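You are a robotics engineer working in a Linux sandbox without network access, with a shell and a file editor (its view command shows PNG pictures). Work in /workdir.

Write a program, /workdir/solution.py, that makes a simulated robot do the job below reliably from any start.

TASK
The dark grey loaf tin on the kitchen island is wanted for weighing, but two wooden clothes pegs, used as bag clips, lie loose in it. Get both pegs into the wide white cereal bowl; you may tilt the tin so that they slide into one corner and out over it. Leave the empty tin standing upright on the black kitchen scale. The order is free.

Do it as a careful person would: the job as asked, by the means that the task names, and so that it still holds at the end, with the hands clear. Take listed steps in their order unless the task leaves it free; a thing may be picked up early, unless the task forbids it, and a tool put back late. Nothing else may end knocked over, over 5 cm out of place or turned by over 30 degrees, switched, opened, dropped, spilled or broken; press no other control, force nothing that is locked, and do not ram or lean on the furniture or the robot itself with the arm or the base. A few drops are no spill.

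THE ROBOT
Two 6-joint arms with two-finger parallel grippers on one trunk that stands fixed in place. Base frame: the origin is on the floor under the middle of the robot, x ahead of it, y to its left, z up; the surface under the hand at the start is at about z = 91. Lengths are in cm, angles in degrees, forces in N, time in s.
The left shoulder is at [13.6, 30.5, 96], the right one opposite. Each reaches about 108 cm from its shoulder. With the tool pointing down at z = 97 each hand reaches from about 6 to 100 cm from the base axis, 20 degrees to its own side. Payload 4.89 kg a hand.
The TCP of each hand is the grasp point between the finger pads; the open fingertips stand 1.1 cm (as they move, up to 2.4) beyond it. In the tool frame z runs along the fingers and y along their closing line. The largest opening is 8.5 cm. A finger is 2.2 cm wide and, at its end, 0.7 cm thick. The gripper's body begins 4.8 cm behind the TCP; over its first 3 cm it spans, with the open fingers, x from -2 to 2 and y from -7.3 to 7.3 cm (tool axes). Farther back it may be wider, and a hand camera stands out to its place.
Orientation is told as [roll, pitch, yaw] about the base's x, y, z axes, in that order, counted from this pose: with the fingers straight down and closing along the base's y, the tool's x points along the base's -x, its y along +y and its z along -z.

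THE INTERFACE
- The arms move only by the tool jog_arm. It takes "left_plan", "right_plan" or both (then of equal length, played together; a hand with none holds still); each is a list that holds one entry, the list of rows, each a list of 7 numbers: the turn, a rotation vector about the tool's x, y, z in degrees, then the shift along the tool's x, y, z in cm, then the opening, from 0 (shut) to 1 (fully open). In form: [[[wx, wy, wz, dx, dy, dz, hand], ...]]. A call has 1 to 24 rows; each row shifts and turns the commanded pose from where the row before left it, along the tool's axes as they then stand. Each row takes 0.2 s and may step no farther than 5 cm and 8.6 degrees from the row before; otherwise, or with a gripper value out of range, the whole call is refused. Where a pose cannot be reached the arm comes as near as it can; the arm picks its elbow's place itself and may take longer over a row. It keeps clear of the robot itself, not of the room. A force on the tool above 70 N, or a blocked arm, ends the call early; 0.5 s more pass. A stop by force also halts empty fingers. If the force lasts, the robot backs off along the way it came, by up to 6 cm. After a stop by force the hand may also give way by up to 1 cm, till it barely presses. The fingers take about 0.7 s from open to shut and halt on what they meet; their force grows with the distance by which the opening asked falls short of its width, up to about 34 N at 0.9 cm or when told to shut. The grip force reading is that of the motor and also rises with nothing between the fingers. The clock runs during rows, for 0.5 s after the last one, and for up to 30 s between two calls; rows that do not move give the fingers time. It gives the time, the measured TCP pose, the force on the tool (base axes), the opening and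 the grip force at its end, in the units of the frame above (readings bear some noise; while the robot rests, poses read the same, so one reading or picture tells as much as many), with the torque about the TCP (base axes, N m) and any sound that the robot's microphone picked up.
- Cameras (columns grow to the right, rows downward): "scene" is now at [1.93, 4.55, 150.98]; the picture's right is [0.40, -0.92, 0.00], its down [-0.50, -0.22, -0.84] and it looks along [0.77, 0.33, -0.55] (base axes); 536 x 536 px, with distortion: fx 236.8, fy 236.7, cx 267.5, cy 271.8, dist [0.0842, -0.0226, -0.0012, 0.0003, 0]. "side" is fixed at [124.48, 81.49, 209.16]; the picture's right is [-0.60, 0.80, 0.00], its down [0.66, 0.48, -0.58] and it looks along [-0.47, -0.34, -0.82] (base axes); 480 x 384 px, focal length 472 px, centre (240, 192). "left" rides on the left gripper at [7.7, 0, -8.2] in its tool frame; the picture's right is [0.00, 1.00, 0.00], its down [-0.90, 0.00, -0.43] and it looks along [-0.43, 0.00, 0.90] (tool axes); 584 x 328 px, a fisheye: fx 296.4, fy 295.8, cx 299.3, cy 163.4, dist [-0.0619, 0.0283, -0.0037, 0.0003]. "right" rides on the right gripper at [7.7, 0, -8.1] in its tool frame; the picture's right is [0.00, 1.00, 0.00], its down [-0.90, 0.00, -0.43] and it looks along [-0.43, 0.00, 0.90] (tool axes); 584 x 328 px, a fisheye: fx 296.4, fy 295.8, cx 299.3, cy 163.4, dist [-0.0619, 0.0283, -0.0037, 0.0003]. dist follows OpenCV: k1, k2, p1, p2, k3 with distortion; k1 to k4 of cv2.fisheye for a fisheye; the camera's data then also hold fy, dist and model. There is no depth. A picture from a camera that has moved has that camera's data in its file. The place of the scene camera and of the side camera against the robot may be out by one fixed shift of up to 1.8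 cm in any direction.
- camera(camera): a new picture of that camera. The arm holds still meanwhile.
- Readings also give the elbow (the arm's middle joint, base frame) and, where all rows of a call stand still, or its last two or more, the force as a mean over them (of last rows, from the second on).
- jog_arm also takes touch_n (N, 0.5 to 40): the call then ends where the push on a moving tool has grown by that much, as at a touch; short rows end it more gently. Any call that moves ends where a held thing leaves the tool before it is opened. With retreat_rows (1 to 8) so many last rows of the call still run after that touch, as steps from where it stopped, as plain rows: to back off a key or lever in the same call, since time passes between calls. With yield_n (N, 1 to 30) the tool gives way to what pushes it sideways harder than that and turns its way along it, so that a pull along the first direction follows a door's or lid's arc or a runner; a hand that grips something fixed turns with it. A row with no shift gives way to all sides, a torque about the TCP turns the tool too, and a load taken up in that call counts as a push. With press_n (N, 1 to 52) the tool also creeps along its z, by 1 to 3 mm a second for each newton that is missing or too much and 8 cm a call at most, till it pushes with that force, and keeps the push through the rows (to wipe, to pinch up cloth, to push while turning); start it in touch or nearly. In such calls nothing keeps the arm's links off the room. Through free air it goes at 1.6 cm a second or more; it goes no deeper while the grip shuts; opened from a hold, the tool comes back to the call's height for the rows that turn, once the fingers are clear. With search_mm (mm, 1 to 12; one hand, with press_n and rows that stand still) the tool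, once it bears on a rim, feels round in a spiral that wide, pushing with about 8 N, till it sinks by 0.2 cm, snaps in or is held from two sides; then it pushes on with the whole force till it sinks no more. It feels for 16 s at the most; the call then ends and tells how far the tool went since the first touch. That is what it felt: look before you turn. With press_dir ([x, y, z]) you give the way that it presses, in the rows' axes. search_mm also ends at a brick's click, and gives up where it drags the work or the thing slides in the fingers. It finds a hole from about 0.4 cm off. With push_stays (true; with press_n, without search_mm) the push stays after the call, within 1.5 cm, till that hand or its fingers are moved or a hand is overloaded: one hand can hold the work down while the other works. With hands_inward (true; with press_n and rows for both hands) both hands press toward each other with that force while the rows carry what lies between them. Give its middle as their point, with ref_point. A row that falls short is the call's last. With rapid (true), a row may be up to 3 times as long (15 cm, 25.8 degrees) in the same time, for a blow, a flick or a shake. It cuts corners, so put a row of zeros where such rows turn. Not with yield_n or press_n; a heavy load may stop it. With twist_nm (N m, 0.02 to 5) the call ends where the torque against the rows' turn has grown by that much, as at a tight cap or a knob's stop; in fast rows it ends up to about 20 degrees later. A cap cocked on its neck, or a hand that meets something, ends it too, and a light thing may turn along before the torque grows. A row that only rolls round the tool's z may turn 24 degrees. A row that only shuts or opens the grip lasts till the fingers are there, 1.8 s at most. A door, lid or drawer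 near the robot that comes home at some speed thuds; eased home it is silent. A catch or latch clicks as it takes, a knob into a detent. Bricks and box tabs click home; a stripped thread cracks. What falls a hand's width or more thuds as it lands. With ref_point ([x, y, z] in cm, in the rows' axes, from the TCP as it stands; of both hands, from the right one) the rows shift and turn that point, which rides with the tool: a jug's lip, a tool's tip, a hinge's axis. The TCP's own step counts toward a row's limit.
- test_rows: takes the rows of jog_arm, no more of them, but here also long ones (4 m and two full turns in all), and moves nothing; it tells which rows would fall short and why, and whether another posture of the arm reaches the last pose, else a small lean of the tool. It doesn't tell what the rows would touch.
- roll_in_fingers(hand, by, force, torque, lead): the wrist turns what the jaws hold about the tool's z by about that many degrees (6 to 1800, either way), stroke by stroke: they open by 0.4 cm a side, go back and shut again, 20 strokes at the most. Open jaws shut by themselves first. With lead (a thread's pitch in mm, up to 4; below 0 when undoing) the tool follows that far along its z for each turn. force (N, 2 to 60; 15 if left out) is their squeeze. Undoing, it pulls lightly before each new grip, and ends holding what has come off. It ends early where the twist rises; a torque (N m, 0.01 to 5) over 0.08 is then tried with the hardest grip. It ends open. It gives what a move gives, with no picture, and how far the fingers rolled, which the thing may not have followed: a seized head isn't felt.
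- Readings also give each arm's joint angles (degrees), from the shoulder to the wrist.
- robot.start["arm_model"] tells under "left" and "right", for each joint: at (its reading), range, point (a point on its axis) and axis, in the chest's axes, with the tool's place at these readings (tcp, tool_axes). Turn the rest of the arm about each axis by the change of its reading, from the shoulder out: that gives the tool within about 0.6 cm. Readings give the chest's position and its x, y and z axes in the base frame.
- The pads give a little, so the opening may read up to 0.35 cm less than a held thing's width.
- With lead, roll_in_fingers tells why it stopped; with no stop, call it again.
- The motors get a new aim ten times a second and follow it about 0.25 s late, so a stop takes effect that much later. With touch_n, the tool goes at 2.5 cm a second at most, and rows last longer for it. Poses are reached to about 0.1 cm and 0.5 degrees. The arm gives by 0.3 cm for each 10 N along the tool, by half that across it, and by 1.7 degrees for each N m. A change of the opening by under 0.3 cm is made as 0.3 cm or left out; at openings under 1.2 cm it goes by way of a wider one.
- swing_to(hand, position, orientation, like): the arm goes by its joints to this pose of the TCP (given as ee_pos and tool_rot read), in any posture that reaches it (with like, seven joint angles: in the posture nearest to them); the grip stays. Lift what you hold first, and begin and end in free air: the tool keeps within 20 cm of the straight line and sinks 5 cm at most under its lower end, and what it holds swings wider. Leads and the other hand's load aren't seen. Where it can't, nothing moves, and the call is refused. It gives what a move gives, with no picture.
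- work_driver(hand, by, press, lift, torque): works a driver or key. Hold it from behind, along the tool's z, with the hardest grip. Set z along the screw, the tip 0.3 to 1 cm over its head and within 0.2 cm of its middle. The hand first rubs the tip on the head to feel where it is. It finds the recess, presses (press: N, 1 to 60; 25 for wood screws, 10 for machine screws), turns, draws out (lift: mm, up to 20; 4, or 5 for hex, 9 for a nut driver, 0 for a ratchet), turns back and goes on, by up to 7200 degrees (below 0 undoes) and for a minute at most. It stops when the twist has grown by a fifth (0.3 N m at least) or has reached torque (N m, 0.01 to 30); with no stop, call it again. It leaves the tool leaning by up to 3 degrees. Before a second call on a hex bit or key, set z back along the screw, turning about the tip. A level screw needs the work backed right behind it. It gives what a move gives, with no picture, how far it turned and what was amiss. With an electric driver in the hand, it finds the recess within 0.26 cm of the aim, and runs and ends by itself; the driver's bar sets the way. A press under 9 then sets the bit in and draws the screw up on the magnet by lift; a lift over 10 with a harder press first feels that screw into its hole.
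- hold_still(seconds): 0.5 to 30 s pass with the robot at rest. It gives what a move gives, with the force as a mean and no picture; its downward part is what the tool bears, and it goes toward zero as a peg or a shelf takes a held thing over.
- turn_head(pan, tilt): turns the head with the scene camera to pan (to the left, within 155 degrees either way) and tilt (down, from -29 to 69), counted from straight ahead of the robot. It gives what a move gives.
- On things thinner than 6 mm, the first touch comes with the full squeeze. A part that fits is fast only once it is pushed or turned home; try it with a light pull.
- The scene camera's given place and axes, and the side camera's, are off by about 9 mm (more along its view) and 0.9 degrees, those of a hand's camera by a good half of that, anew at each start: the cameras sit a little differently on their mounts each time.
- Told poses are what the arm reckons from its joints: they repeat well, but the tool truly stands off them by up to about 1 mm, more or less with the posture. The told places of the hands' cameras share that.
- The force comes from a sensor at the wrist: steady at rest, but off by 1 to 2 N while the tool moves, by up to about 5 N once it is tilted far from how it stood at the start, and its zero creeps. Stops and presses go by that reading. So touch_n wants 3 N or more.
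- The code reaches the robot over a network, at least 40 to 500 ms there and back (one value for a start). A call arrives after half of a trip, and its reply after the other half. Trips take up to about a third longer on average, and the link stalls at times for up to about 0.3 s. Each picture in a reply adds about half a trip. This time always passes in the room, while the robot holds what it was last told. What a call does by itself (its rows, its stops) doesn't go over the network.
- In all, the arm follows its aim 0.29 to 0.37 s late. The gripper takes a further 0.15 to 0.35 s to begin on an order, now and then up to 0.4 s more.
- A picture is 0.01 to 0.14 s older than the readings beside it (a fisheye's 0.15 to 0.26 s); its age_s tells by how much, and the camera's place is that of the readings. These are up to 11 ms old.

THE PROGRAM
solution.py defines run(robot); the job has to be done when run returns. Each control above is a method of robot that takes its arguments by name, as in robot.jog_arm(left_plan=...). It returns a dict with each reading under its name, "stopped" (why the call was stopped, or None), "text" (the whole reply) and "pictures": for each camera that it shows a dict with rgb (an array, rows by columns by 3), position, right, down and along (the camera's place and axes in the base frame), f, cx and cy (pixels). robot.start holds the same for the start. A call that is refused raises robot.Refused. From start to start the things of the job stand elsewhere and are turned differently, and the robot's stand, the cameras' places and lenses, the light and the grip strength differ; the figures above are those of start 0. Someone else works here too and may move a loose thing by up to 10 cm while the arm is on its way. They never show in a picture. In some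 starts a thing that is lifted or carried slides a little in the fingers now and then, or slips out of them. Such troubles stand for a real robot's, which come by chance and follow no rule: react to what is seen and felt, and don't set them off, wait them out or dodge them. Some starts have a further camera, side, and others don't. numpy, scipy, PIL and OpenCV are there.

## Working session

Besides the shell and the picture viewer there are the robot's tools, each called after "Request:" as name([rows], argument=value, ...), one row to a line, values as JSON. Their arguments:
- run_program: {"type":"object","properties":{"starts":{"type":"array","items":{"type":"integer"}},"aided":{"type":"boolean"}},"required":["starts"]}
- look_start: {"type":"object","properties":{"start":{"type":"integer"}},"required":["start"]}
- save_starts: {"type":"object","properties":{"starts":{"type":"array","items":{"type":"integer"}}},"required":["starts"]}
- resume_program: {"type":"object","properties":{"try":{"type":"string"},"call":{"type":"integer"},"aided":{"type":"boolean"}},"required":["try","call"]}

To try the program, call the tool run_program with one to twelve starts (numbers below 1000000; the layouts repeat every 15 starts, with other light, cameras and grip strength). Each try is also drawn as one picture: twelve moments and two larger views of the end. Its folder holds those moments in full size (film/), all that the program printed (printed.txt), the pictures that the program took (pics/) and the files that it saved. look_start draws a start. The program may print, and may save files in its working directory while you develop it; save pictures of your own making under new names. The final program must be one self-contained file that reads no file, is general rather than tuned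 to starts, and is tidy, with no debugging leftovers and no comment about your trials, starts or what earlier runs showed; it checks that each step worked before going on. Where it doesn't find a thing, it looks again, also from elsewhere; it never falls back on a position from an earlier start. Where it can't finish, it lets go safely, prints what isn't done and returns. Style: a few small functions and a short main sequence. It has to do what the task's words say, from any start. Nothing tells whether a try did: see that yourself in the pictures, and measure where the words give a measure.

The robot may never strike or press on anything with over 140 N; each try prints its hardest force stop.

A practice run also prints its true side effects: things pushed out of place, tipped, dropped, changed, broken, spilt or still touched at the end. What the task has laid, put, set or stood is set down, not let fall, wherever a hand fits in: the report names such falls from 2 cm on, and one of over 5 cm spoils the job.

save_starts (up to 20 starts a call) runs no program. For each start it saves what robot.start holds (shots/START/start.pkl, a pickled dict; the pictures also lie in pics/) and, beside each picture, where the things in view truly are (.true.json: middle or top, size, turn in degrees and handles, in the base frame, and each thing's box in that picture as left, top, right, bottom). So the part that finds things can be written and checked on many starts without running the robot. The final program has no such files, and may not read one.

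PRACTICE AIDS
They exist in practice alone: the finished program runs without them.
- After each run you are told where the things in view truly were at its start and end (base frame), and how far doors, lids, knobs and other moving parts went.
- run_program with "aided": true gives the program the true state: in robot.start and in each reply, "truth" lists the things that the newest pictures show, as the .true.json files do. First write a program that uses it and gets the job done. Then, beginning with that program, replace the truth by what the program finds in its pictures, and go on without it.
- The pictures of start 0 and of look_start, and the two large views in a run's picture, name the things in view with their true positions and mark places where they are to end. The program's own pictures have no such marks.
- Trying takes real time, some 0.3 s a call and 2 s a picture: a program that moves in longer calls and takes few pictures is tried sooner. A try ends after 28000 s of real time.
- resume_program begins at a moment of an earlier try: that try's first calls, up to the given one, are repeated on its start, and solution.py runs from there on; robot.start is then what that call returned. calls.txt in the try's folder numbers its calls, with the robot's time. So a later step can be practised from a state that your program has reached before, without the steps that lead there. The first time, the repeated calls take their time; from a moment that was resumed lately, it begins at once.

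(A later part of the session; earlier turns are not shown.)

Request:
run_program(starts=[9138,10139,11140,12141,13142,14143,15144,16145,17146,18147])

```text
start 9138: the program ran to its end; ended at 220 s after 155 calls; force stops 0; side effects: none; picture: runs/020_start9138/film.png
truly, at the start (base frame, cm): clothes peg middle [73.4, 24.2, 91.9], turned 135.0 degrees; cereal bowl middle [65.0, 7.3, 94.1], turned -40.0 degrees; clothes peg middle [80.5, 31.3, 91.9], turned 135.0 degrees; loaf tin middle [76.9, 27.7, 94.5], turned -135.0 degrees; kitchen scale pan top [107.9, 36.3, 94.0], turned -135.0 degrees; radio crank middle [51.4, -13.4, 102.1], turned to -0.0 degrees (shut 0.0, open 360.0); radio band dial middle [47.6, -10.9, 94.0], turned to 0.0 degrees (shut 0.0, open 120.0); radio switch middle [51.1, -7.5, 94.3], turned to -0.0 degrees (shut 0.0, open 30.0); crank weather radio middle [53.7, -11.0, 95.8], turned -135.0 degrees; nickel coin middle [57.8, -19.7, 91.1], turned -137.0 degrees; nickel coin middle [61.2, -20.2, 91.1], turned 117.0 degrees; quarter coin middle [63.1, -16.9, 91.1], turned 136.0 degrees; penny coin middle [60.3, -23.0, 91.1], turned 155.0 degrees
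truly, at the end (base frame, cm): clothes peg middle [65.7, 8.0, 92.2], turned 131.0 degrees; cereal bowl middle [65.0, 7.3, 94.1], turned -40.0 degrees; clothes peg middle [64.3, 6.4, 92.3], turned 136.0 degrees; loaf tin middle [107.6, 36.4, 97.5], turned -134.0 degrees; kitchen scale pan top [107.9, 36.3, 94.0], turned -135.0 degrees; kitchen scale tare button middle [97.5, 39.4, 94.1], slid to -0.0 (shut 0.0, open 0.2); kitchen scale middle [106.6, 37.6, 92.5], turned -135.0 degrees; coffee mill crank middle [120.4, 48.5, 105.9], turned to -0.0 degrees (shut 0.0, open 360.0); radio crank middle [51.4, -13.4, 102.1], turned to -0.0 degrees (shut 0.0, open 360.0); coffee mill middle [127.1, 53.9, 100.3], turned -135.0 degrees; grey pastry board middle [122.2, 16.4, 91.6], turned 139.0 degrees; grounds cup middle [126.1, 54.9, 94.1], turned 135.0 degrees; radio band dial middle [47.6, -10.9, 94.0], turned to 0.0 degrees (shut 0.0, open 120.0)
truly, parts that move: radio crank turns from 0 (shut) to 360 (open) degrees: -0 at the start, -0 to -0 on the way, -0 at the end; radio band dial turns from 0 (shut) to 120 (open) degrees: 0 at the start, 0 to 0 on the way, 0 at the end; radio switch turns from 0 (shut) to 30 (open) degrees: -0 at the start, -0 to -0 on the way, -0 at the end; kitchen scale tare button slides from 0 (shut) to 2 (open) mm: -0 at the start, -0 to -0 on the way, -0 at the end; coffee mill crank turns from 0 (shut) to 360 (open) degrees: -0 at the start, -0 to -0 on the way, -0 at the end
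Done: both pegs into the bowl.
Done: the empty tin upright onto the scale.

start 10139: the program ran to its end; ended at 226 s after 136 calls; force stops 0; side effects: none; picture: runs/020_start10139/film.png
truly, at the start (base frame, cm): clothes peg middle [69.9, 27.7, 91.9], turned 135.0 degrees; cereal bowl middle [74.1, 3.7, 94.1], turned -136.0 degrees; clothes peg middle [76.9, 34.8, 91.9], turned 135.0 degrees; loaf tin middle [73.4, 31.3, 94.5], turned -135.0 degrees; kitchen scale pan top [104.4, 39.9, 94.0], turned -135.0 degrees; radio crank middle [47.8, -9.9, 102.1], turned to -0.0 degrees (shut 0.0, open 360.0); radio switch middle [47.5, -4.0, 94.3], turned to -0.0 degrees (shut 0.0, open 30.0); radio band dial middle [44.1, -7.3, 94.0], turned to 0.0 degrees (shut 0.0, open 120.0); crank weather radio middle [50.2, -7.5, 95.8], turned -135.0 degrees
truly, at the end (base frame, cm): clothes peg middle [74.8, 4.5, 92.1], turned 137.0 degrees; cereal bowl middle [74.1, 3.7, 94.1], turned -136.0 degrees; clothes peg middle [73.4, 2.9, 92.1], turned 139.0 degrees; loaf tin middle [104.4, 40.1, 97.5], turned -133.0 degrees; kitchen scale pan top [104.4, 39.9, 94.0], turned -135.0 degrees; kitchen scale tare button middle [94.0, 43.0, 94.1], slid to -0.0 (shut 0.0, open 0.2); kitchen scale middle [103.1, 41.2, 92.5], turned -135.0 degrees; coffee mill crank middle [116.9, 52.1, 105.9], turned to -0.0 degrees (shut 0.0, open 360.0); radio crank middle [47.8, -9.9, 102.1], turned to -0.0 degrees (shut 0.0, open 360.0); coffee mill middle [123.6, 57.4, 100.3], turned -135.0 degrees; grey pastry board middle [118.7, 19.9, 91.6], turned 139.0 degrees; grounds cup middle [122.6, 58.4, 94.1], turned 135.0 degrees; crank weather radio middle [50.2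, -7.5, 95.8], turned -135.0 degrees; radio band dial middle [44.1, -7.3, 94.0], turned to 0.0 degrees (shut 0.0, open 120.0); nickel coin middle [61.3, -23.3, 91.1], turned -137.0 degrees
truly, parts that move: radio crank turns from 0 (shut) to 360 (open) degrees: -0 at the start, -0 to -0 on the way, -0 at the end; radio switch turns from 0 (shut) to 30 (open) degrees: -0 at the start, -0 to -0 on the way, -0 at the end; radio band dial turns from 0 (shut) to 120 (open) degrees: 0 at the start, 0 to 0 on the way, 0 at the end; kitchen scale tare button slides from 0 (shut) to 2 (open) mm: -0 at the start, -0 to -0 on the way, -0 at the end; coffee mill crank turns from 0 (shut) to 360 (open) degrees: -0 at the start, -0 to -0 on the way, -0 at the end; island middle second drawer slides from 0 (shut) to 390 (open) mm: 0 at the start, 0 to 0 on the way, 0 at the end
Done: both pegs into the bowl.
Done: the empty tin upright onto the scale.

start 11140: the program ran to its end; ended at 229 s after 152 calls; force stops 0; side effects: none; picture: runs/020_start11140/film.png
truly, at the start (base frame, cm): clothes peg middle [65.8, 31.7, 91.9], turned 135.0 degrees; cereal bowl middle [60.7, 10.7, 94.1], turned 39.0 degrees; clothes peg middle [72.9, 38.8, 91.9], turned 135.0 degrees; loaf tin middle [69.4, 35.3, 94.5], turned -135.0 degrees; kitchen scale pan top [100.3, 43.9, 94.0], turned -135.0 degrees; radio crank middle [43.8, -5.9, 102.1], turned to -0.0 degrees (shut 0.0, open 360.0); crank weather radio middle [46.2, -3.5, 95.8], turned -135.0 degrees; radio switch middle [43.5, 0.0, 94.3], turned to -0.0 degrees (shut 0.0, open 30.0); radio band dial middle [40.1, -3.3, 94.0], turned to 0.0 degrees (shut 0.0, open 120.0)
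truly, at the end (base frame, cm): clothes peg middle [60.0, 9.9, 92.1], turned 138.0 degrees; cereal bowl middle [60.7, 10.7, 94.1], turned 39.0 degrees; clothes peg middle [61.3, 11.6, 92.1], turned 135.0 degrees; loaf tin middle [100.3, 44.1, 97.5], turned -135.0 degrees; kitchen scale pan top [100.3, 43.9, 94.0], turned -135.0 degrees; kitchen scale tare button middle [89.9, 47.0, 94.1], slid to -0.0 (shut 0.0, open 0.2); coffee mill crank middle [112.8, 56.1, 105.9], turned to -0.0 degrees (shut 0.0, open 360.0); kitchen scale middle [99.1, 45.2, 92.5], turned -135.0 degrees; coffee mill middle [119.6, 61.4, 100.3], turned -135.0 degrees; grey pastry board middle [114.6, 24.0, 91.6], turned 139.0 degrees; grounds cup middle [118.6, 62.4, 94.1], turned 135.0 degrees; radio crank middle [43.8, -5.9, 102.1], turned to -0.0 degrees (shut 0.0, open 360.0)
truly, parts that move: radio crank turns from 0 (shut) to 360 (open) degrees: -0 at the start, -0 to -0 on the way, -0 at the end; radio switch turns from 0 (shut) to 30 (open) degrees: -0 at the start, -0 to -0 on the way, -0 at the end; radio band dial turns from 0 (shut) to 120 (open) degrees: 0 at the start, 0 to 0 on the way, 0 at the end; kitchen scale tare button slides from 0 (shut) to 2 (open) mm: -0 at the start, -0 to -0 on the way, -0 at the end; coffee mill crank turns from 0 (shut) to 360 (open) degrees: -0 at the start, -0 to -0 on the way, -0 at the end
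Done: both pegs into the bowl.
Done: the empty tin upright onto the scale.

start 12141: the program ran to its end; ended at 194 s after 134 calls; force stops 0; side effects: none; picture: runs/020_start12141/film.png
truly, at the start (base frame, cm): clothes peg middle [71.2, 23.1, 91.9], turned 135.0 degrees; cereal bowl middle [66.5, 2.6, 94.1], turned -125.0 degrees; clothes peg middle [78.3, 30.2, 91.9], turned 135.0 degrees; loaf tin middle [74.7, 26.7, 94.5], turned -135.0 degrees; kitchen scale pan top [105.7, 35.3, 94.0], turned -135.0 degrees; radio crank middle [49.2, -14.5, 102.1], turned to -0.0 degrees (shut 0.0, open 360.0); radio band dial middle [45.4, -11.9, 94.0], turned to 0.0 degrees (shut 0.0, open 120.0); radio switch middle [48.9, -8.6, 94.3], turned to -0.0 degrees (shut 0.0, open 30.0); crank weather radio middle [51.5, -12.1, 95.8], turned -135.0 degrees; nickel coin middle [64.8, -19.7, 91.1], turned -137.0 degrees
truly, at the end (base frame, cm): clothes peg middle [67.4, 3.4, 92.3], turned 136.0 degrees; cereal bowl middle [66.5, 2.6, 94.1], turned -125.0 degrees; clothes peg middle [65.8, 1.9, 92.1], turned 136.0 degrees; loaf tin middle [105.6, 35.3, 97.5], turned -134.0 degrees; kitchen scale pan top [105.7, 35.3, 94.0], turned -135.0 degrees; kitchen scale tare button middle [95.3, 38.4, 94.1], slid to -0.0 (shut 0.0, open 0.2); kitchen scale middle [104.4, 36.6, 92.5], turned -135.0 degrees; coffee mill crank middle [118.2, 47.5, 105.9], turned to -0.0 degrees (shut 0.0, open 360.0); radio crank middle [49.2, -14.5, 102.1], turned to -0.0 degrees (shut 0.0, open 360.0); coffee mill middle [124.9, 52.8, 100.3], turned -135.0 degrees; grey pastry board middle [120.0, 15.3, 91.6], turned 139.0 degrees; grounds cup middle [124.0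, 53.8, 94.1], turned 135.0 degrees; radio band dial middle [45.4, -11.9, 94.0], turned to 0.0 degrees (shut 0.0, open 120.0); crank weather radio middle [51.5, -12.1, 95.8], turned -135.0 degrees; radio switch middle [48.9, -8.6, 94.3], turned to -0.0 degrees (shut 0.0, open 30.0)
truly, parts that move: radio crank turns from 0 (shut) to 360 (open) degrees: -0 at the start, -0 to -0 on the way, -0 at the end; radio band dial turns from 0 (shut) to 120 (open) degrees: 0 at the start, 0 to 0 on the way, 0 at the end; radio switch turns from 0 (shut) to 30 (open) degrees: -0 at the start, -0 to -0 on the way, -0 at the end; kitchen scale tare button slides from 0 (shut) to 2 (open) mm: -0 at the start, -0 to -0 on the way, -0 at the end; coffee mill crank turns from 0 (shut) to 360 (open) degrees: -0 at the start, -0 to -0 on the way, -0 at the end
Done: both pegs into the bowl.
Done: the empty tin upright onto the scale.

start 13142: the program ran to its end; ended at 214 s after 133 calls; force stops 0; side effects: none; picture: runs/020_start13142/film.png
truly, at the start (base frame, cm): clothes peg middle [70.2, 34.4, 91.9], turned 135.0 degrees; cereal bowl middle [47.2, 16.2, 94.1], turned -28.0 degrees; clothes peg middle [77.3, 41.5, 91.9], turned 135.0 degrees; loaf tin middle [73.8, 38.0, 94.5], turned -135.0 degrees; kitchen scale pan top [104.7, 46.6, 94.0], turned -135.0 degrees; radio crank middle [48.2, -3.2, 102.1], turned to -0.0 degrees (shut 0.0, open 360.0); radio band dial middle [44.5, -0.6, 94.0], turned to 0.0 degrees (shut 0.0, open 120.0); crank weather radio middle [50.6, -0.8, 95.8], turned -135.0 degrees; radio switch middle [47.9, 2.7, 94.3], turned to -0.0 degrees (shut 0.0, open 30.0); nickel coin middle [54.2, -9.1, 91.1], turned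 -137.0 degrees; nickel coin middle [57.7, -9.6, 91.1], turned 117.0 degrees; penny coin middle [56.8, -12.4, 91.1], turned 155.0 degrees; quarter coin middle [59.6, -6.3, 91.1], turned 136.0 degrees; quarter coin middle [60.1, -10.6, 91.1], turned 83.0 degrees; penny coin middle [61.3, -8.4, 91.1], turned 102.0 degrees; quarter coin middle [58.5, -15.1, 91.1], turned -171.0 degrees
truly, at the end (base frame, cm): clothes peg middle [47.9, 16.9, 92.1], turned 130.0 degrees; cereal bowl middle [47.2, 16.2, 94.1], turned -28.0 degrees; clothes peg middle [46.4, 15.5, 92.1], turned 135.0 degrees; loaf tin middle [104.5, 46.7, 97.5], turned -134.0 degrees; kitchen scale pan top [104.7, 46.6, 94.0], turned -135.0 degrees; kitchen scale tare button middle [94.3, 49.7, 94.1], slid to -0.0 (shut 0.0, open 0.2); kitchen scale middle [103.5, 47.9, 92.5], turned -135.0 degrees; coffee mill crank middle [117.2, 58.8, 105.9], turned to -0.0 degrees (shut 0.0, open 360.0); coffee mill middle [124.0, 64.1, 100.3], turned -135.0 degrees; grey pastry board middle [119.0, 26.7, 91.6], turned 139.0 degrees; radio crank middle [48.2, -3.2, 102.1], turned to -0.0 degrees (shut 0.0, open 360.0); grounds cup middle [123.0, 65.1, 94.1], turned 135.0 degrees; coin bank lid middle [70.6, -21.1, 101.9], turned to -0.0 degrees (shut 0.0, open 90.0); quarter coin middle [58.5, -15.1, 91.1], turned -171.0 degrees; penny coin middle [56.8, -12.4, 91.1], turned 155.0 degrees
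truly, parts that move: radio crank turns from 0 (shut) to 360 (open) degrees: -0 at the start, -0 to -0 on the way, -0 at the end; radio band dial turns from 0 (shut) to 120 (open) degrees: 0 at the start, 0 to 0 on the way, 0 at the end; radio switch turns from 0 (shut) to 30 (open) degrees: -0 at the start, -0 to -0 on the way, -0 at the end; coin bank lid turns from 0 (shut) to 90 (open) degrees: -0 at the start, -0 to -0 on the way, -0 at the end; kitchen scale tare button slides from 0 (shut) to 2 (open) mm: -0 at the start, -0 to -0 on the way, -0 at the end; coffee mill crank turns from 0 (shut) to 360 (open) degrees: -0 at the start, -0 to -0 on the way, -0 at the end; island middle top drawer slides from 0 (shut) to 390 (open) mm: 0 at the start, 0 to 0 on the way, 0 at the end; island right drawer slides from 0 (shut) to 390 (open) mm: 0 at the start, 0 to 0 on the way, 0 at the end
Done: both pegs into the bowl.
Done: the empty tin upright onto the scale.

start 14143: the program ran to its end; ended at 181 s after 131 calls; force stops 0; side effects: none; picture: runs/020_start14143/film.png
truly, at the start (base frame, cm): clothes peg middle [64.6, 33.0, 91.9], turned 135.0 degrees; cereal bowl middle [61.1, 9.6, 94.1], turned 135.0 degrees; clothes peg middle [71.7, 40.0, 91.9], turned 135.0 degrees; loaf tin middle [68.2, 36.5, 94.5], turned -135.0 degrees; kitchen scale pan top [99.1, 45.1, 94.0], turned -135.0 degrees; radio crank middle [42.6, -4.6, 102.1], turned to -0.0 degrees (shut 0.0, open 360.0); crank weather radio middle [45.0, -2.3, 95.8], turned -135.0 degrees; radio switch middle [42.3, 1.3, 94.3], turned to -0.0 degrees (shut 0.0, open 30.0); radio band dial middle [38.9, -2.1, 94.0], turned to 0.0 degrees (shut 0.0, open 120.0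)
truly, at the end (base frame, cm): clothes peg middle [60.4, 8.9, 92.3], turned 136.0 degrees; cereal bowl middle [61.1, 9.6, 94.1], turned 135.0 degrees; clothes peg middle [62.0, 10.5, 92.3], turned 136.0 degrees; loaf tin middle [99.1, 45.2, 97.5], turned -133.0 degrees; kitchen scale pan top [99.1, 45.1, 94.0], turned -135.0 degrees; kitchen scale tare button middle [88.7, 48.2, 94.1], slid to -0.0 (shut 0.0, open 0.2); coffee mill crank middle [111.6, 57.3, 105.9], turned to -0.0 degrees (shut 0.0, open 360.0); kitchen scale middle [97.9, 46.4, 92.5], turned -135.0 degrees; coffee mill middle [118.4, 62.6, 100.3], turned -135.0 degrees; radio crank middle [42.6, -4.6, 102.1], turned to -0.0 degrees (shut 0.0, open 360.0); grey pastry board middle [113.4, 25.2, 91.6], turned 139.0 degrees; grounds cup middle [117.4, 63.6, 94.1], turned 135.0 degrees; nickel coin middle [61.3, -23.3, 91.1], turned -137.0 degrees; penny coin middle [63.9, -26.5, 91.1], turned 155.0 degrees; quarter coin middle [65.6, -29.3, 91.1], turned -171.0 degrees
truly, parts that move: radio crank turns from 0 (shut) to 360 (open) degrees: -0 at the start, -0 to -0 on the way, -0 at the end; radio switch turns from 0 (shut) to 30 (open) degrees: -0 at the start, -0 to -0 on the way, -0 at the end; radio band dial turns from 0 (shut) to 120 (open) degrees: 0 at the start, 0 to 0 on the way, 0 at the end; kitchen scale tare button slides from 0 (shut) to 2 (open) mm: -0 at the start, -0 to -0 on the way, -0 at the end; coffee mill crank turns from 0 (shut) to 360 (open) degrees: -0 at the start, -0 to -0 on the way, -0 at the end
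Done: both pegs into the bowl.
Done: the empty tin upright onto the scale.

start 15144: the program ran to its end; ended at 179 s after 130 calls; force stops 0; side effects: none; picture: runs/020_start15144/film.png
truly, at the start (base frame, cm): clothes peg middle [60.7, 36.8, 91.9], turned 135.0 degrees; cereal bowl middle [59.5, 10.0, 94.1], turned 44.0 degrees; clothes peg middle [67.8, 43.9, 91.9], turned 135.0 degrees; loaf tin middle [64.3, 40.4, 94.5], turned -135.0 degrees; kitchen scale pan top [95.2, 49.0, 94.0], turned -135.0 degrees; radio crank middle [38.7, -0.8, 102.1], turned to -0.0 degrees (shut 0.0, open 360.0); crank weather radio middle [41.1, 1.6, 95.8], turned -135.0 degrees; radio switch middle [38.4, 5.1, 94.3], turned to -0.0 degrees (shut 0.0, open 30.0); radio band dial middle [35.0, 1.8, 94.0], turned to 0.0 degrees (shut 0.0, open 120.0); mug middle [72.5, -1.1, 95.8], turned -165.0 degrees; nickel coin middle [61.3, -23.3, 91.1], turned -137.0 degrees; quarter coin middle [66.7, -20.4, 91.1], turned 136.0 degrees; nickel coin middle [64.8, -23.8, 91.1], turned 117.0 degrees; penny coin middle [68.4, -22.6, 91.1], turned 102.0 degrees; penny coin middle [63.9, -26.5, 91.1], turned 155.0 degrees; quarter coin middle [67.2, -24.7, 91.1], turned 83.0 degrees
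truly, at the end (base frame, cm): clothes peg middle [58.8, 9.3, 92.1], turned 135.0 degrees; cereal bowl middle [59.5, 10.0, 94.1], turned 44.0 degrees; clothes peg middle [60.3, 10.8, 92.1], turned 132.0 degrees; loaf tin middle [95.2, 49.0, 97.5], turned -133.0 degrees; kitchen scale pan top [95.2, 49.0, 94.0], turned -135.0 degrees; coffee mill crank middle [107.7, 61.2, 105.9], turned to -0.0 degrees (shut 0.0, open 360.0); kitchen scale tare button middle [84.8, 52.1, 94.1], slid to -0.0 (shut 0.0, open 0.2); kitchen scale middle [94.0, 50.3, 92.5], turned -135.0 degrees; nickel coin middle [61.3, -23.3, 91.1], turned -137.0 degrees; penny coin middle [63.9, -26.5, 91.1], turned 155.0 degrees; quarter coin middle [65.6, -29.3, 91.1], turned -171.0 degrees; coin bank lid middle [77.7, -35.3, 101.9], turned to -0.0 degrees (shut 0.0, open 90.0); nickel coin middle [64.8, -23.8, 91.1], turned 117.0 degrees; quarter coin middle [67.2, -24.7, 91.1], turned 83.0 degrees; penny coin middle [68.2, -26.9, 91.1], turned 49.0 degrees; quarter coin middle [66.7, -20.4, 91.1], turned 136.0 degrees
truly, parts that move: radio crank turns from 0 (shut) to 360 (open) degrees: -0 at the start, -0 to -0 on the way, -0 at the end; radio switch turns from 0 (shut) to 30 (open) degrees: -0 at the start, -0 to -0 on the way, -0 at the end; radio band dial turns from 0 (shut) to 120 (open) degrees: 0 at the start, 0 to 0 on the way, 0 at the end; coin bank lid turns from 0 (shut) to 90 (open) degrees: -0 at the start, -0 to -0 on the way, -0 at the end; kitchen scale tare button slides from 0 (shut) to 2 (open) mm: -0 at the start, -0 to -0 on the way, -0 at the end; coffee mill crank turns from 0 (shut) to 360 (open) degrees: -0 at the start, -0 to -0 on the way, -0 at the end
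Done: both pegs into the bowl.
Done: the empty tin upright onto the scale.

start 16145: the program ran to its end; ended at 181 s after 135 calls; force stops 0; side effects: none; picture: runs/020_start16145/film.png
truly, at the start (base frame, cm): clothes peg middle [73.5, 24.0, 91.9], turned 135.0 degrees; cereal bowl middle [67.5, 4.7, 94.1], turned 50.0 degrees; clothes peg middle [80.6, 31.1, 91.9], turned 135.0 degrees; loaf tin middle [77.1, 27.6, 94.5], turned -135.0 degrees; kitchen scale pan top [108.0, 36.2, 94.0], turned -135.0 degrees; radio crank middle [51.5, -13.6, 102.1], turned to -0.0 degrees (shut 0.0, open 360.0); radio switch middle [51.2, -7.7, 94.3], turned to -0.0 degrees (shut 0.0, open 30.0); radio band dial middle [47.8, -11.0, 94.0], turned to 0.0 degrees (shut 0.0, open 120.0); crank weather radio middle [53.9, -11.2, 95.8], turned -135.0 degrees
truly, at the end (base frame, cm): clothes peg middle [68.1, 5.3, 92.1], turned 133.0 degrees; cereal bowl middle [67.5, 4.6, 94.1], turned 50.0 degrees; clothes peg middle [66.6, 3.9, 92.1], turned 137.0 degrees; loaf tin middle [107.8, 36.3, 97.5], turned -134.0 degrees; kitchen scale pan top [108.0, 36.2, 94.0], turned -135.0 degrees; kitchen scale tare button middle [97.6, 39.3, 94.1], slid to -0.0 (shut 0.0, open 0.2); kitchen scale middle [106.8, 37.5, 92.5], turned -135.0 degrees; coffee mill crank middle [120.5, 48.4, 105.9], turned to -0.0 degrees (shut 0.0, open 360.0); radio crank middle [51.5, -13.6, 102.1], turned to -0.0 degrees (shut 0.0, open 360.0); coffee mill middle [127.3, 53.7, 100.3], turned -135.0 degrees; grey pastry board middle [122.3, 16.3, 91.6], turned 139.0 degrees; grounds cup middle [126.3, 54.7, 94.1], turned 135.0 degrees; radio band dial middle [47.8, -11.0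, 94.0], turned to 0.0 degrees (shut 0.0, open 120.0); crank weather radio middle [53.9, -11.2, 95.8], turned -135.0 degrees
truly, parts that move: radio crank turns from 0 (shut) to 360 (open) degrees: -0 at the start, -0 to -0 on the way, -0 at the end; radio switch turns from 0 (shut) to 30 (open) degrees: -0 at the start, -0 to -0 on the way, -0 at the end; radio band dial turns from 0 (shut) to 120 (open) degrees: 0 at the start, 0 to 0 on the way, 0 at the end; kitchen scale tare button slides from 0 (shut) to 2 (open) mm: -0 at the start, -0 to -0 on the way, -0 at the end; coffee mill crank turns from 0 (shut) to 360 (open) degrees: -0 at the start, -0 to -0 on the way, -0 at the end; island middle second drawer slides from 0 (shut) to 390 (open) mm: 0 at the start, 0 to 0 on the way, 0 at the end
Done: both pegs into the bowl.
Done: the empty tin upright onto the scale.

start 17146: the program ran to its end; ended at 223 s after 155 calls; force stops 0; side effects: none; picture: runs/020_start17146/film.png
truly, at the start (base frame, cm): clothes peg middle [70.6, 27.0, 91.9], turned 135.0 degrees; cereal bowl middle [73.4, 6.6, 94.1], turned 124.0 degrees; clothes peg middle [77.6, 34.1, 91.9], turned 135.0 degrees; loaf tin middle [74.1, 30.5, 94.5], turned -135.0 degrees; kitchen scale pan top [105.1, 39.2, 94.0], turned -135.0 degrees; radio crank middle [48.5, -10.6, 102.1], turned to -0.0 degrees (shut 0.0, open 360.0); radio band dial middle [44.8, -8.0, 94.0], turned to 0.0 degrees (shut 0.0, open 120.0); radio switch middle [48.2, -4.7, 94.3], turned to -0.0 degrees (shut 0.0, open 30.0); crank weather radio middle [50.9, -8.2, 95.8], turned -135.0 degrees; kitchen scale tare button middle [94.7, 42.3, 94.1], slid to -0.0 (shut 0.0, open 0.2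)
truly, at the end (base frame, cm): clothes peg middle [72.7, 6.0, 92.1], turned 136.0 degrees; cereal bowl middle [73.4, 6.6, 94.1], turned 124.0 degrees; clothes peg middle [74.2, 7.4, 92.1], turned 135.0 degrees; loaf tin middle [105.1, 39.5, 97.5], turned -134.0 degrees; kitchen scale pan top [105.1, 39.2, 94.0], turned -135.0 degrees; kitchen scale tare button middle [94.7, 42.3, 94.1], slid to -0.0 (shut 0.0, open 0.2); kitchen scale middle [103.8, 40.4, 92.5], turned -135.0 degrees; coffee mill crank middle [117.6, 51.4, 105.9], turned to -0.0 degrees (shut 0.0, open 360.0); radio crank middle [48.5, -10.6, 102.1], turned to -0.0 degrees (shut 0.0, open 360.0); coffee mill middle [124.3, 56.7, 100.3], turned -135.0 degrees; grey pastry board middle [119.4, 19.2, 91.6], turned 139.0 degrees; grounds cup middle [123.3, 57.7, 94.1], turned 135.0 degrees; crank weather radio middle [50.9, -8.2, 95.8], turned -135.0 degrees; radio band dial middle [44.8, -8.0, 94.0], turned to 0.0 degrees (shut 0.0, open 120.0)
truly, parts that move: radio crank turns from 0 (shut) to 360 (open) degrees: -0 at the start, -0 to -0 on the way, -0 at the end; radio band dial turns from 0 (shut) to 120 (open) degrees: 0 at the start, 0 to 0 on the way, 0 at the end; radio switch turns from 0 (shut) to 30 (open) degrees: -0 at the start, -0 to -0 on the way, -0 at the end; kitchen scale tare button slides from 0 (shut) to 2 (open) mm: -0 at the start, -0 to -0 on the way, -0 at the end; coffee mill crank turns from 0 (shut) to 360 (open) degrees: -0 at the start, -0 to -0 on the way, -0 at the end
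Done: both pegs into the bowl.
Done: the empty tin upright onto the scale.

start 18147: the program ran to its end; ended at 200 s after 135 calls; force stops 0; side effects: none; picture: runs/020_start18147/film.png
truly, at the start (base frame, cm): clothes peg middle [76.9, 20.6, 91.9], turned 135.0 degrees; cereal bowl middle [64.6, 7.8, 94.1], turned -140.0 degrees; clothes peg middle [84.0, 27.7, 91.9], turned 135.0 degrees; loaf tin middle [80.5, 24.2, 94.5], turned -135.0 degrees; kitchen scale pan top [111.4, 32.8, 94.0], turned -135.0 degrees; radio crank middle [54.9, -17.0, 102.1], turned to -0.0 degrees (shut 0.0, open 360.0); radio band dial middle [51.2, -14.4, 94.0], turned to 0.0 degrees (shut 0.0, open 120.0); radio switch middle [54.6, -11.1, 94.3], turned to -0.0 degrees (shut 0.0, open 30.0); crank weather radio middle [57.3, -14.6, 95.8], turned -135.0 degrees
truly, at the end (base frame, cm): clothes peg middle [65.3, 8.7, 92.2], turned 132.0 degrees; cereal bowl middle [64.6, 7.8, 94.1], turned -140.0 degrees; clothes peg middle [63.9, 7.1, 92.1], turned 137.0 degrees; loaf tin middle [111.2, 33.1, 97.5], turned -134.0 degrees; kitchen scale pan top [111.4, 32.8, 94.0], turned -135.0 degrees; kitchen scale tare button middle [101.0, 35.9, 94.1], slid to -0.0 (shut 0.0, open 0.2); kitchen scale middle [110.2, 34.1, 92.5], turned -135.0 degrees; coffee mill crank middle [123.9, 45.0, 105.9], turned to -0.0 degrees (shut 0.0, open 360.0); radio crank middle [54.9, -17.0, 102.1], turned to -0.0 degrees (shut 0.0, open 360.0); coffee mill middle [130.7, 50.3, 100.3], turned -135.0 degrees; radio band dial middle [51.2, -14.4, 94.0], turned to 0.0 degrees (shut 0.0, open 120.0)
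truly, parts that move: radio crank turns from 0 (shut) to 360 (open) degrees: -0 at the start, -0 to -0 on the way, -0 at the end; radio band dial turns from 0 (shut) to 120 (open) degrees: 0 at the start, 0 to 0 on the way, 0 at the end; radio switch turns from 0 (shut) to 30 (open) degrees: -0 at the start, -0 to -0 on the way, -0 at the end; kitchen scale tare button slides from 0 (shut) to 2 (open) mm: -0 at the start, -0 to -0 on the way, -0 at the end; coffee mill crank turns from 0 (shut) to 360 (open) degrees: -0 at the start, -0 to -0 on the way, -0 at the end
Done: both pegs into the bowl.
Done: the empty tin upright onto the scale.
```

```bash
cd /workdir && cmp final.py solution.py && echo same; for s in 9138 11140 17146 12141; do echo == $s; ls runs/020_start$s; ls runs/020_start$s/pics 2>/dev/null | grep png | tr '\n' ' '; echo; done; echo; cut -c1-170 runs/020_start9138/calls.txt
```

```text
same
== 9138
calls.txt
film
film.png
pics
printed.txt
solution.py
000_left.png 000_right.png 000_scene.png 000_side.png 007_left.png 012_left.png 021_left.png 027_left.png 032_left.png 037_left.png 044_left.png 056_left.png 066_left.png 071_left.png 078_left.png 091_left.png 095_left.png 102_left.png 114_left.png 124_left.png 128_left.png 133_left.png 143_left.png 150_left.png 154_left.png 158_left.png 161_left.png 165_left.png 168_left.png 185_left.png 
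== 11140
calls.txt
film
film.png
pics
printed.txt
solution.py
000_left.png 000_right.png 000_scene.png 000_side.png 007_left.png 012_left.png 022_left.png 027_left.png 033_left.png 038_left.png 045_left.png 057_left.png 067_left.png 072_left.png 079_left.png 092_left.png 096_left.png 104_left.png 115_left.png 125_left.png 129_left.png 134_left.png 143_left.png 150_left.png 154_left.png 158_left.png 161_left.png 165_left.png 168_left.png 183_left.png 
== 17146
calls.txt
film
film.png
pics
printed.txt
solution.py
000_left.png 000_right.png 000_scene.png 000_side.png 007_left.png 012_left.png 021_left.png 028_left.png 033_left.png 038_left.png 046_left.png 057_left.png 067_left.png 072_left.png 079_left.png 092_left.png 096_left.png 104_left.png 115_left.png 125_left.png 129_left.png 134_left.png 144_left.png 151_left.png 155_left.png 159_left.png 162_left.png 166_left.png 169_left.png 185_left.png 
== 12141
calls.txt
film
film.png
pics
printed.txt
solution.py
000_left.png 000_right.png 000_scene.png 000_side.png 007_left.png 012_left.png 021_left.png 027_left.png 032_left.png 037_left.png 044_left.png 056_left.png 066_left.png 071_left.png 078_left.png 089_left.png 099_left.png 104_left.png 108_left.png 118_left.png 125_left.png 130_left.png 133_left.png 137_left.png 141_left.png 144_left.png 160_left.png 

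1 2.3 s jog_arm
2 4.7 s jog_arm
3 4.9 s test_rows
4 8.1 s jog_arm
5 9.3 s hold_still
6 9.5 s camera
7 9.8 s test_rows
8 13.2 s jog_arm
9 14.3 s hold_still
10 14.5 s camera
11 14.9 s test_rows
12 15.1 s test_rows
13 15.3 s test_rows
14 15.4 s test_rows
15 15.6 s test_rows
16 18.8 s jog_arm
17 20.0 s hold_still
18 20.2 s camera
19 20.5 s test_rows
20 20.7 s test_rows
21 23.5 s jog_arm
22 24.7 s hold_still
23 24.9 s camera
24 26.4 s test_rows
25 29.6 s jog_arm
26 30.8 s hold_still
27 31.0 s camera
28 34.2 s test_rows
29 36.4 s jog_arm
30 37.6 s hold_still
31 37.8 s camera
32 39.6 s test_rows
33 41.6 s jog_arm
34 42.8 s jog_arm
35 44.2 s jog_arm
36 45.4 s hold_still
37 45.6 s camera
38 49.1 s jog_arm
39 52.4 s jog_arm
40 53.4 s jog_arm
41 55.4 s jog_arm
42 57.0 s jog_arm
43 57.2 s test_rows
44 59.6 s jog_arm
45 60.8 s hold_still
46 61.0 s camera
47 64.6 s jog_arm
48 67.1 s jog_arm
49 68.9 s jog_arm
50 71.1 s jog_arm
51 71.3 s test_rows
52 73.3 s jog_arm
53 74.5 s hold_still
54 74.7 s camera
55 75.1 s test_rows
56 77.1 s jog_arm
57 78.3 s hold_still
58 78.5 s camera
59 80.4 s test_rows
60 82.2 s jog_arm
61 83.4 s jog_arm
62 84.8 s jog_arm
63 86.0 s hold_still
64 86.2 s camera
65 89.7 s jog_arm
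66 93.0 s jog_arm
67 94.0 s jog_arm
68 96.0 s jog_arm
69 97.5 s jog_arm
70 99.1 s jog_arm
71 99.3 s test_rows
72 101.3 s jog_arm
73 102.5 s hold_still
74 102.7 s camera
75 103.1 s test_rows
76 105.2 s jog_arm
77 106.4 s hold_still
78 106.6 s camera
79 108.3 s test_rows
80 110.1 s jog_arm
81 111.3 s jog_arm
82 112.7 s jog_arm
83 113.9 s hold_still
84 114.1 s camera
85 117.6 s jog_arm
86 120.8 s jog_arm
87 121.8 s jog_arm
88 123.6 s jog_arm
89 125.2 s jog_arm
90 125.3 s test_rows
91 127.5 s jog_arm
92 128.7 s hold_still
93 128.9 s camera
94 132.6 s jog_arm
95 135.0 s jog_arm
96 136.6 s jog_arm
97 138.8 s jog_arm
98 138.9 s test_rows
99 140.9 s jog_arm
100 142.1 s hold_still
101 142.3 s camera
102 142.7 s test_rows
103 144.9 s jog_arm
104 146.1 s hold_still
105 146.3 s camera
106 148.2 s test_rows
107 149.2 s jog_arm
108 150.3 s hold_still
109 150.5 s camera
110 154.6 s test_rows
111 154.8 s test_rows
112 155.0 s test_rows
113 155.2 s test_rows
114 155.3 s test_rows
115 155.5 s test_rows
116 158.7 s jog_arm
117 159.9 s hold_still
118 160.1 s camera
119 160.6 s test_rows
120 162.4 s jog_arm
121 164.9 s jog_arm
122 166.4 s jog_arm
123 167.6 s hold_still
124 167.8 s camera
125 171.9 s jog_arm
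126 173.9 s jog_arm
127 175.1 s hold_still
128 175.3 s camera
129 177.8 s jog_arm
130 179.0 s hold_still
131 179.2 s camera
132 185.4 s jog_arm
133 186.6 s hold_still
134 186.8 s camera
135 192.8 s jog_arm
136 194.0 s hold_still
137 194.2 s camera
138 200.4 s jog_arm
139 201.6 s hold_still
140 201.7 s camera
141 207.7 s jog_arm
142 209.7 s jog_arm
143 211.4 s jog_arm
144 213.4 s jog_arm
145 213.6 s test_rows
146 213.8 s test_rows
147 214.0 s test_rows
148 214.2 s test_rows
149 214.4 s test_rows
150 214.6 s test_rows
151 214.8 s test_rows
152 215.0 s test_rows
153 218.4 s jog_arm
154 219.6 s hold_still
155 219.8 s camera
```

View /workdir/runs/020_start9138/film.png

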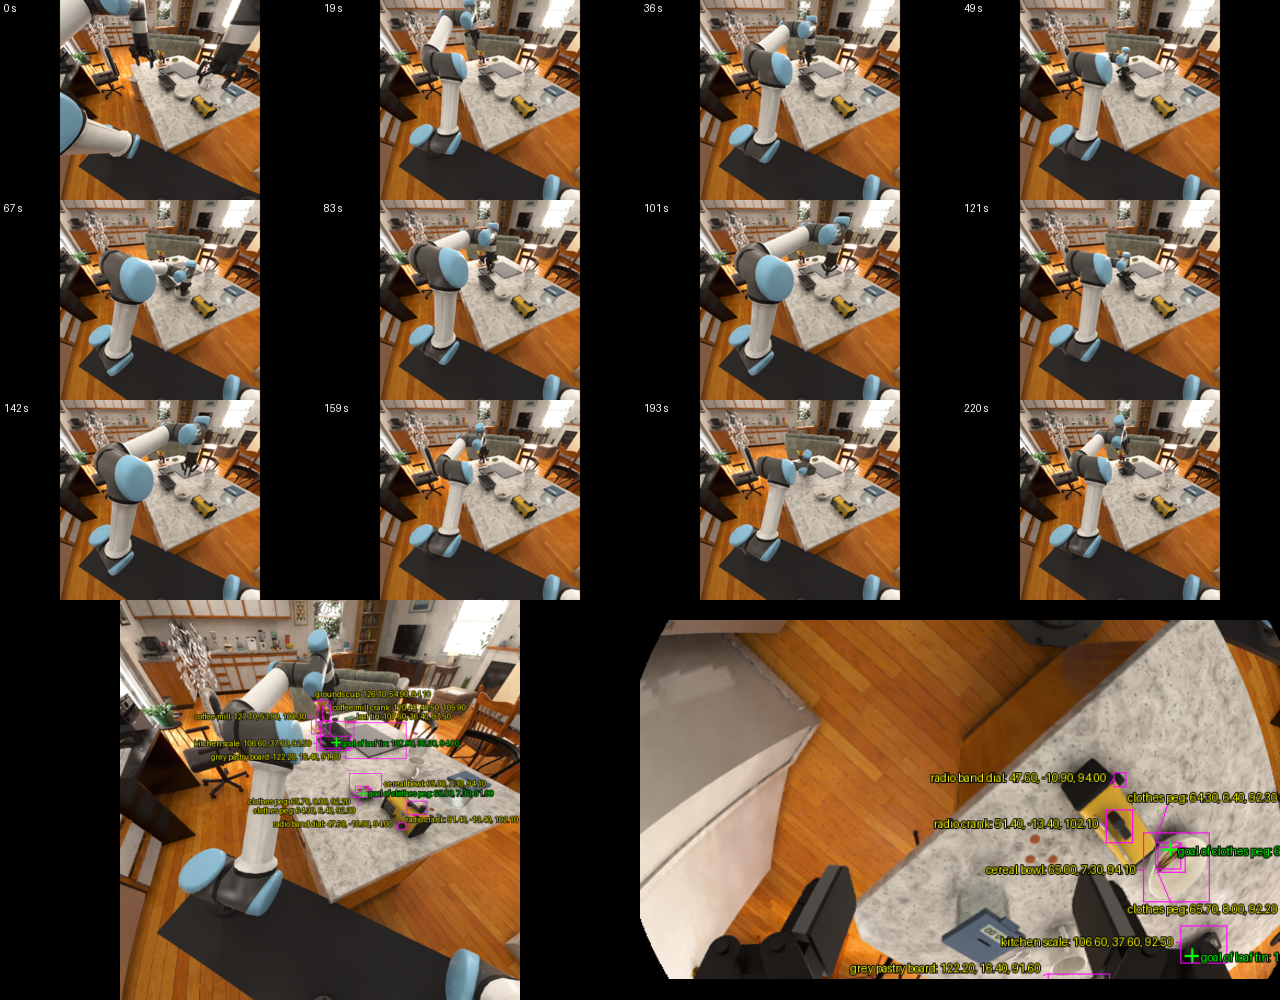

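```bash
cd /workdir && cat > sheet_020.py <<'E'
from PIL import Image, ImageDraw
sets={9138:['071','078','095','185'],11140:['072','079','096','183'],17146:['072','079','096','185']}
W,H=467,262
im=Image.new('RGB',(4*W,3*H))
for r,(s,ns) in enumerate(sets.items()):
    for c,n in enumerate(ns):
        p=Image.open(f'runs/020_start{s}/pics/{n}_left.png').convert('RGB').resize((W,H))
        ImageDraw.Draw(p).text((4,4),f'{s} {n}',fill=(255,255,0))
        im.paste(p,(c*W,r*H))
im.save('sheet_020_retries.png')
E
python3 sheet_020.py; for s in 11140 17146; do echo == $s; sed -n 60,100p runs/020_start$s/calls.txt | awk '{printf "%s:%s:%s ", $1,$2,$4}'; echo; done; for d in runs/020_*; do echo $d $(grep -c camera $d/calls.txt) $(grep -c jog_arm $d/calls.txt); done;  for d in runs/018_* runs/019_*; do echo $d $(grep -c camera $d/calls.txt) $(grep -c jog_arm $d/calls.txt); done
```

```text
== 11140
60:86.2:jog_arm 61:87.4:jog_arm 62:88.8:jog_arm 63:90.1:hold_still 64:90.3:camera 65:93.9:jog_arm 66:97.2:jog_arm 67:98.2:jog_arm 68:100.2:jog_arm 69:101.8:jog_arm 70:103.5:jog_arm 71:103.7:test_rows 72:106.1:jog_arm 73:107.4:hold_still 74:107.6:camera 75:108.1:test_rows 76:110.3:jog_arm 77:111.6:hold_still 78:111.8:camera 79:113.7:test_rows 80:115.8:jog_arm 81:117.0:jog_arm 82:118.4:jog_arm 83:119.7:hold_still 84:119.9:camera 85:123.5:jog_arm 86:126.7:jog_arm 87:127.7:jog_arm 88:129.8:jog_arm 89:131.4:jog_arm 90:131.6:test_rows 91:133.8:jog_arm 92:135.1:hold_still 93:135.3:camera 94:139.0:jog_arm 95:141.4:jog_arm 96:143.3:jog_arm 97:145.5:jog_arm 98:145.7:test_rows 99:147.8:jog_arm 100:149.0:hold_still 
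== 17146
60:81.0:test_rows 61:82.9:jog_arm 62:84.2:jog_arm 63:85.6:jog_arm 64:86.8:hold_still 65:87.0:camera 66:90.6:jog_arm 67:93.5:jog_arm 68:94.6:jog_arm 69:96.5:jog_arm 70:98.2:jog_arm 71:99.8:jog_arm 72:100.0:test_rows 73:102.5:jog_arm 74:103.7:hold_still 75:104.0:camera 76:104.4:test_rows 77:106.4:jog_arm 78:107.6:hold_still 79:107.8:camera 80:109.4:test_rows 81:111.5:jog_arm 82:112.7:jog_arm 83:114.1:jog_arm 84:115.3:hold_still 85:115.5:camera 86:119.1:jog_arm 87:122.2:jog_arm 88:123.3:jog_arm 89:125.1:jog_arm 90:126.8:jog_arm 91:127.0:test_rows 92:130.1:jog_arm 93:131.3:hold_still 94:131.5:camera 95:136.1:jog_arm 96:138.5:jog_arm 97:140.3:jog_arm 98:142.5:jog_arm 99:142.7:test_rows 100:144.8:jog_arm 
runs/020_start10139 23 54
runs/020_start11140 26 65
runs/020_start12141 23 54
runs/020_start13142 23 54
runs/020_start14143 23 54
runs/020_start15144 23 54
runs/020_start16145 23 54
runs/020_start17146 26 65
runs/020_start18147 23 54
runs/020_start9138 26 65
runs/018_start116 23 54
runs/018_start117 23 54
runs/018_start118 23 54
runs/018_start119 23 54
runs/018_start120 23 54
runs/018_start121 23 54
runs/018_start122 23 54
runs/018_start123 26 65
runs/018_start124 23 54
runs/018_start125 26 65
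runs/019_start126 23 54
runs/019_start127 23 54
runs/019_start128 23 54
runs/019_start129 24 55
runs/019_start130 23 54
runs/019_start2131 23 54
runs/019_start3132 23 54
runs/019_start4133 23 54
runs/019_start5134 23 54
runs/019_start6135 24 55
runs/019_start7136 23 54
runs/019_start8137 23 54
```

View /workdir/sheet_020_retries.png

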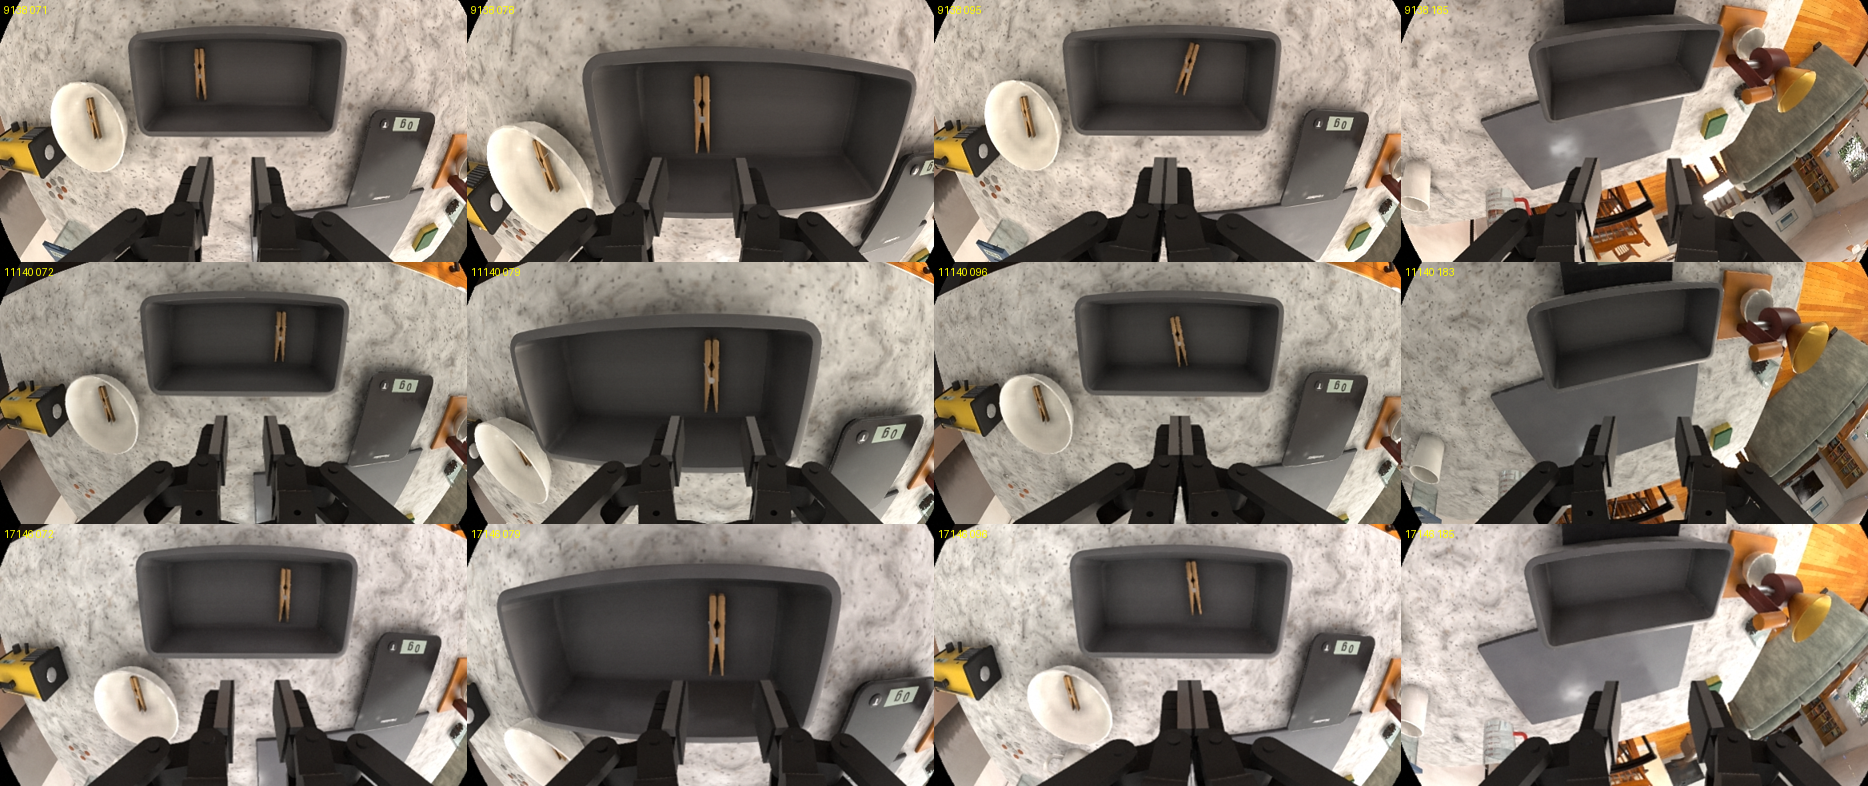

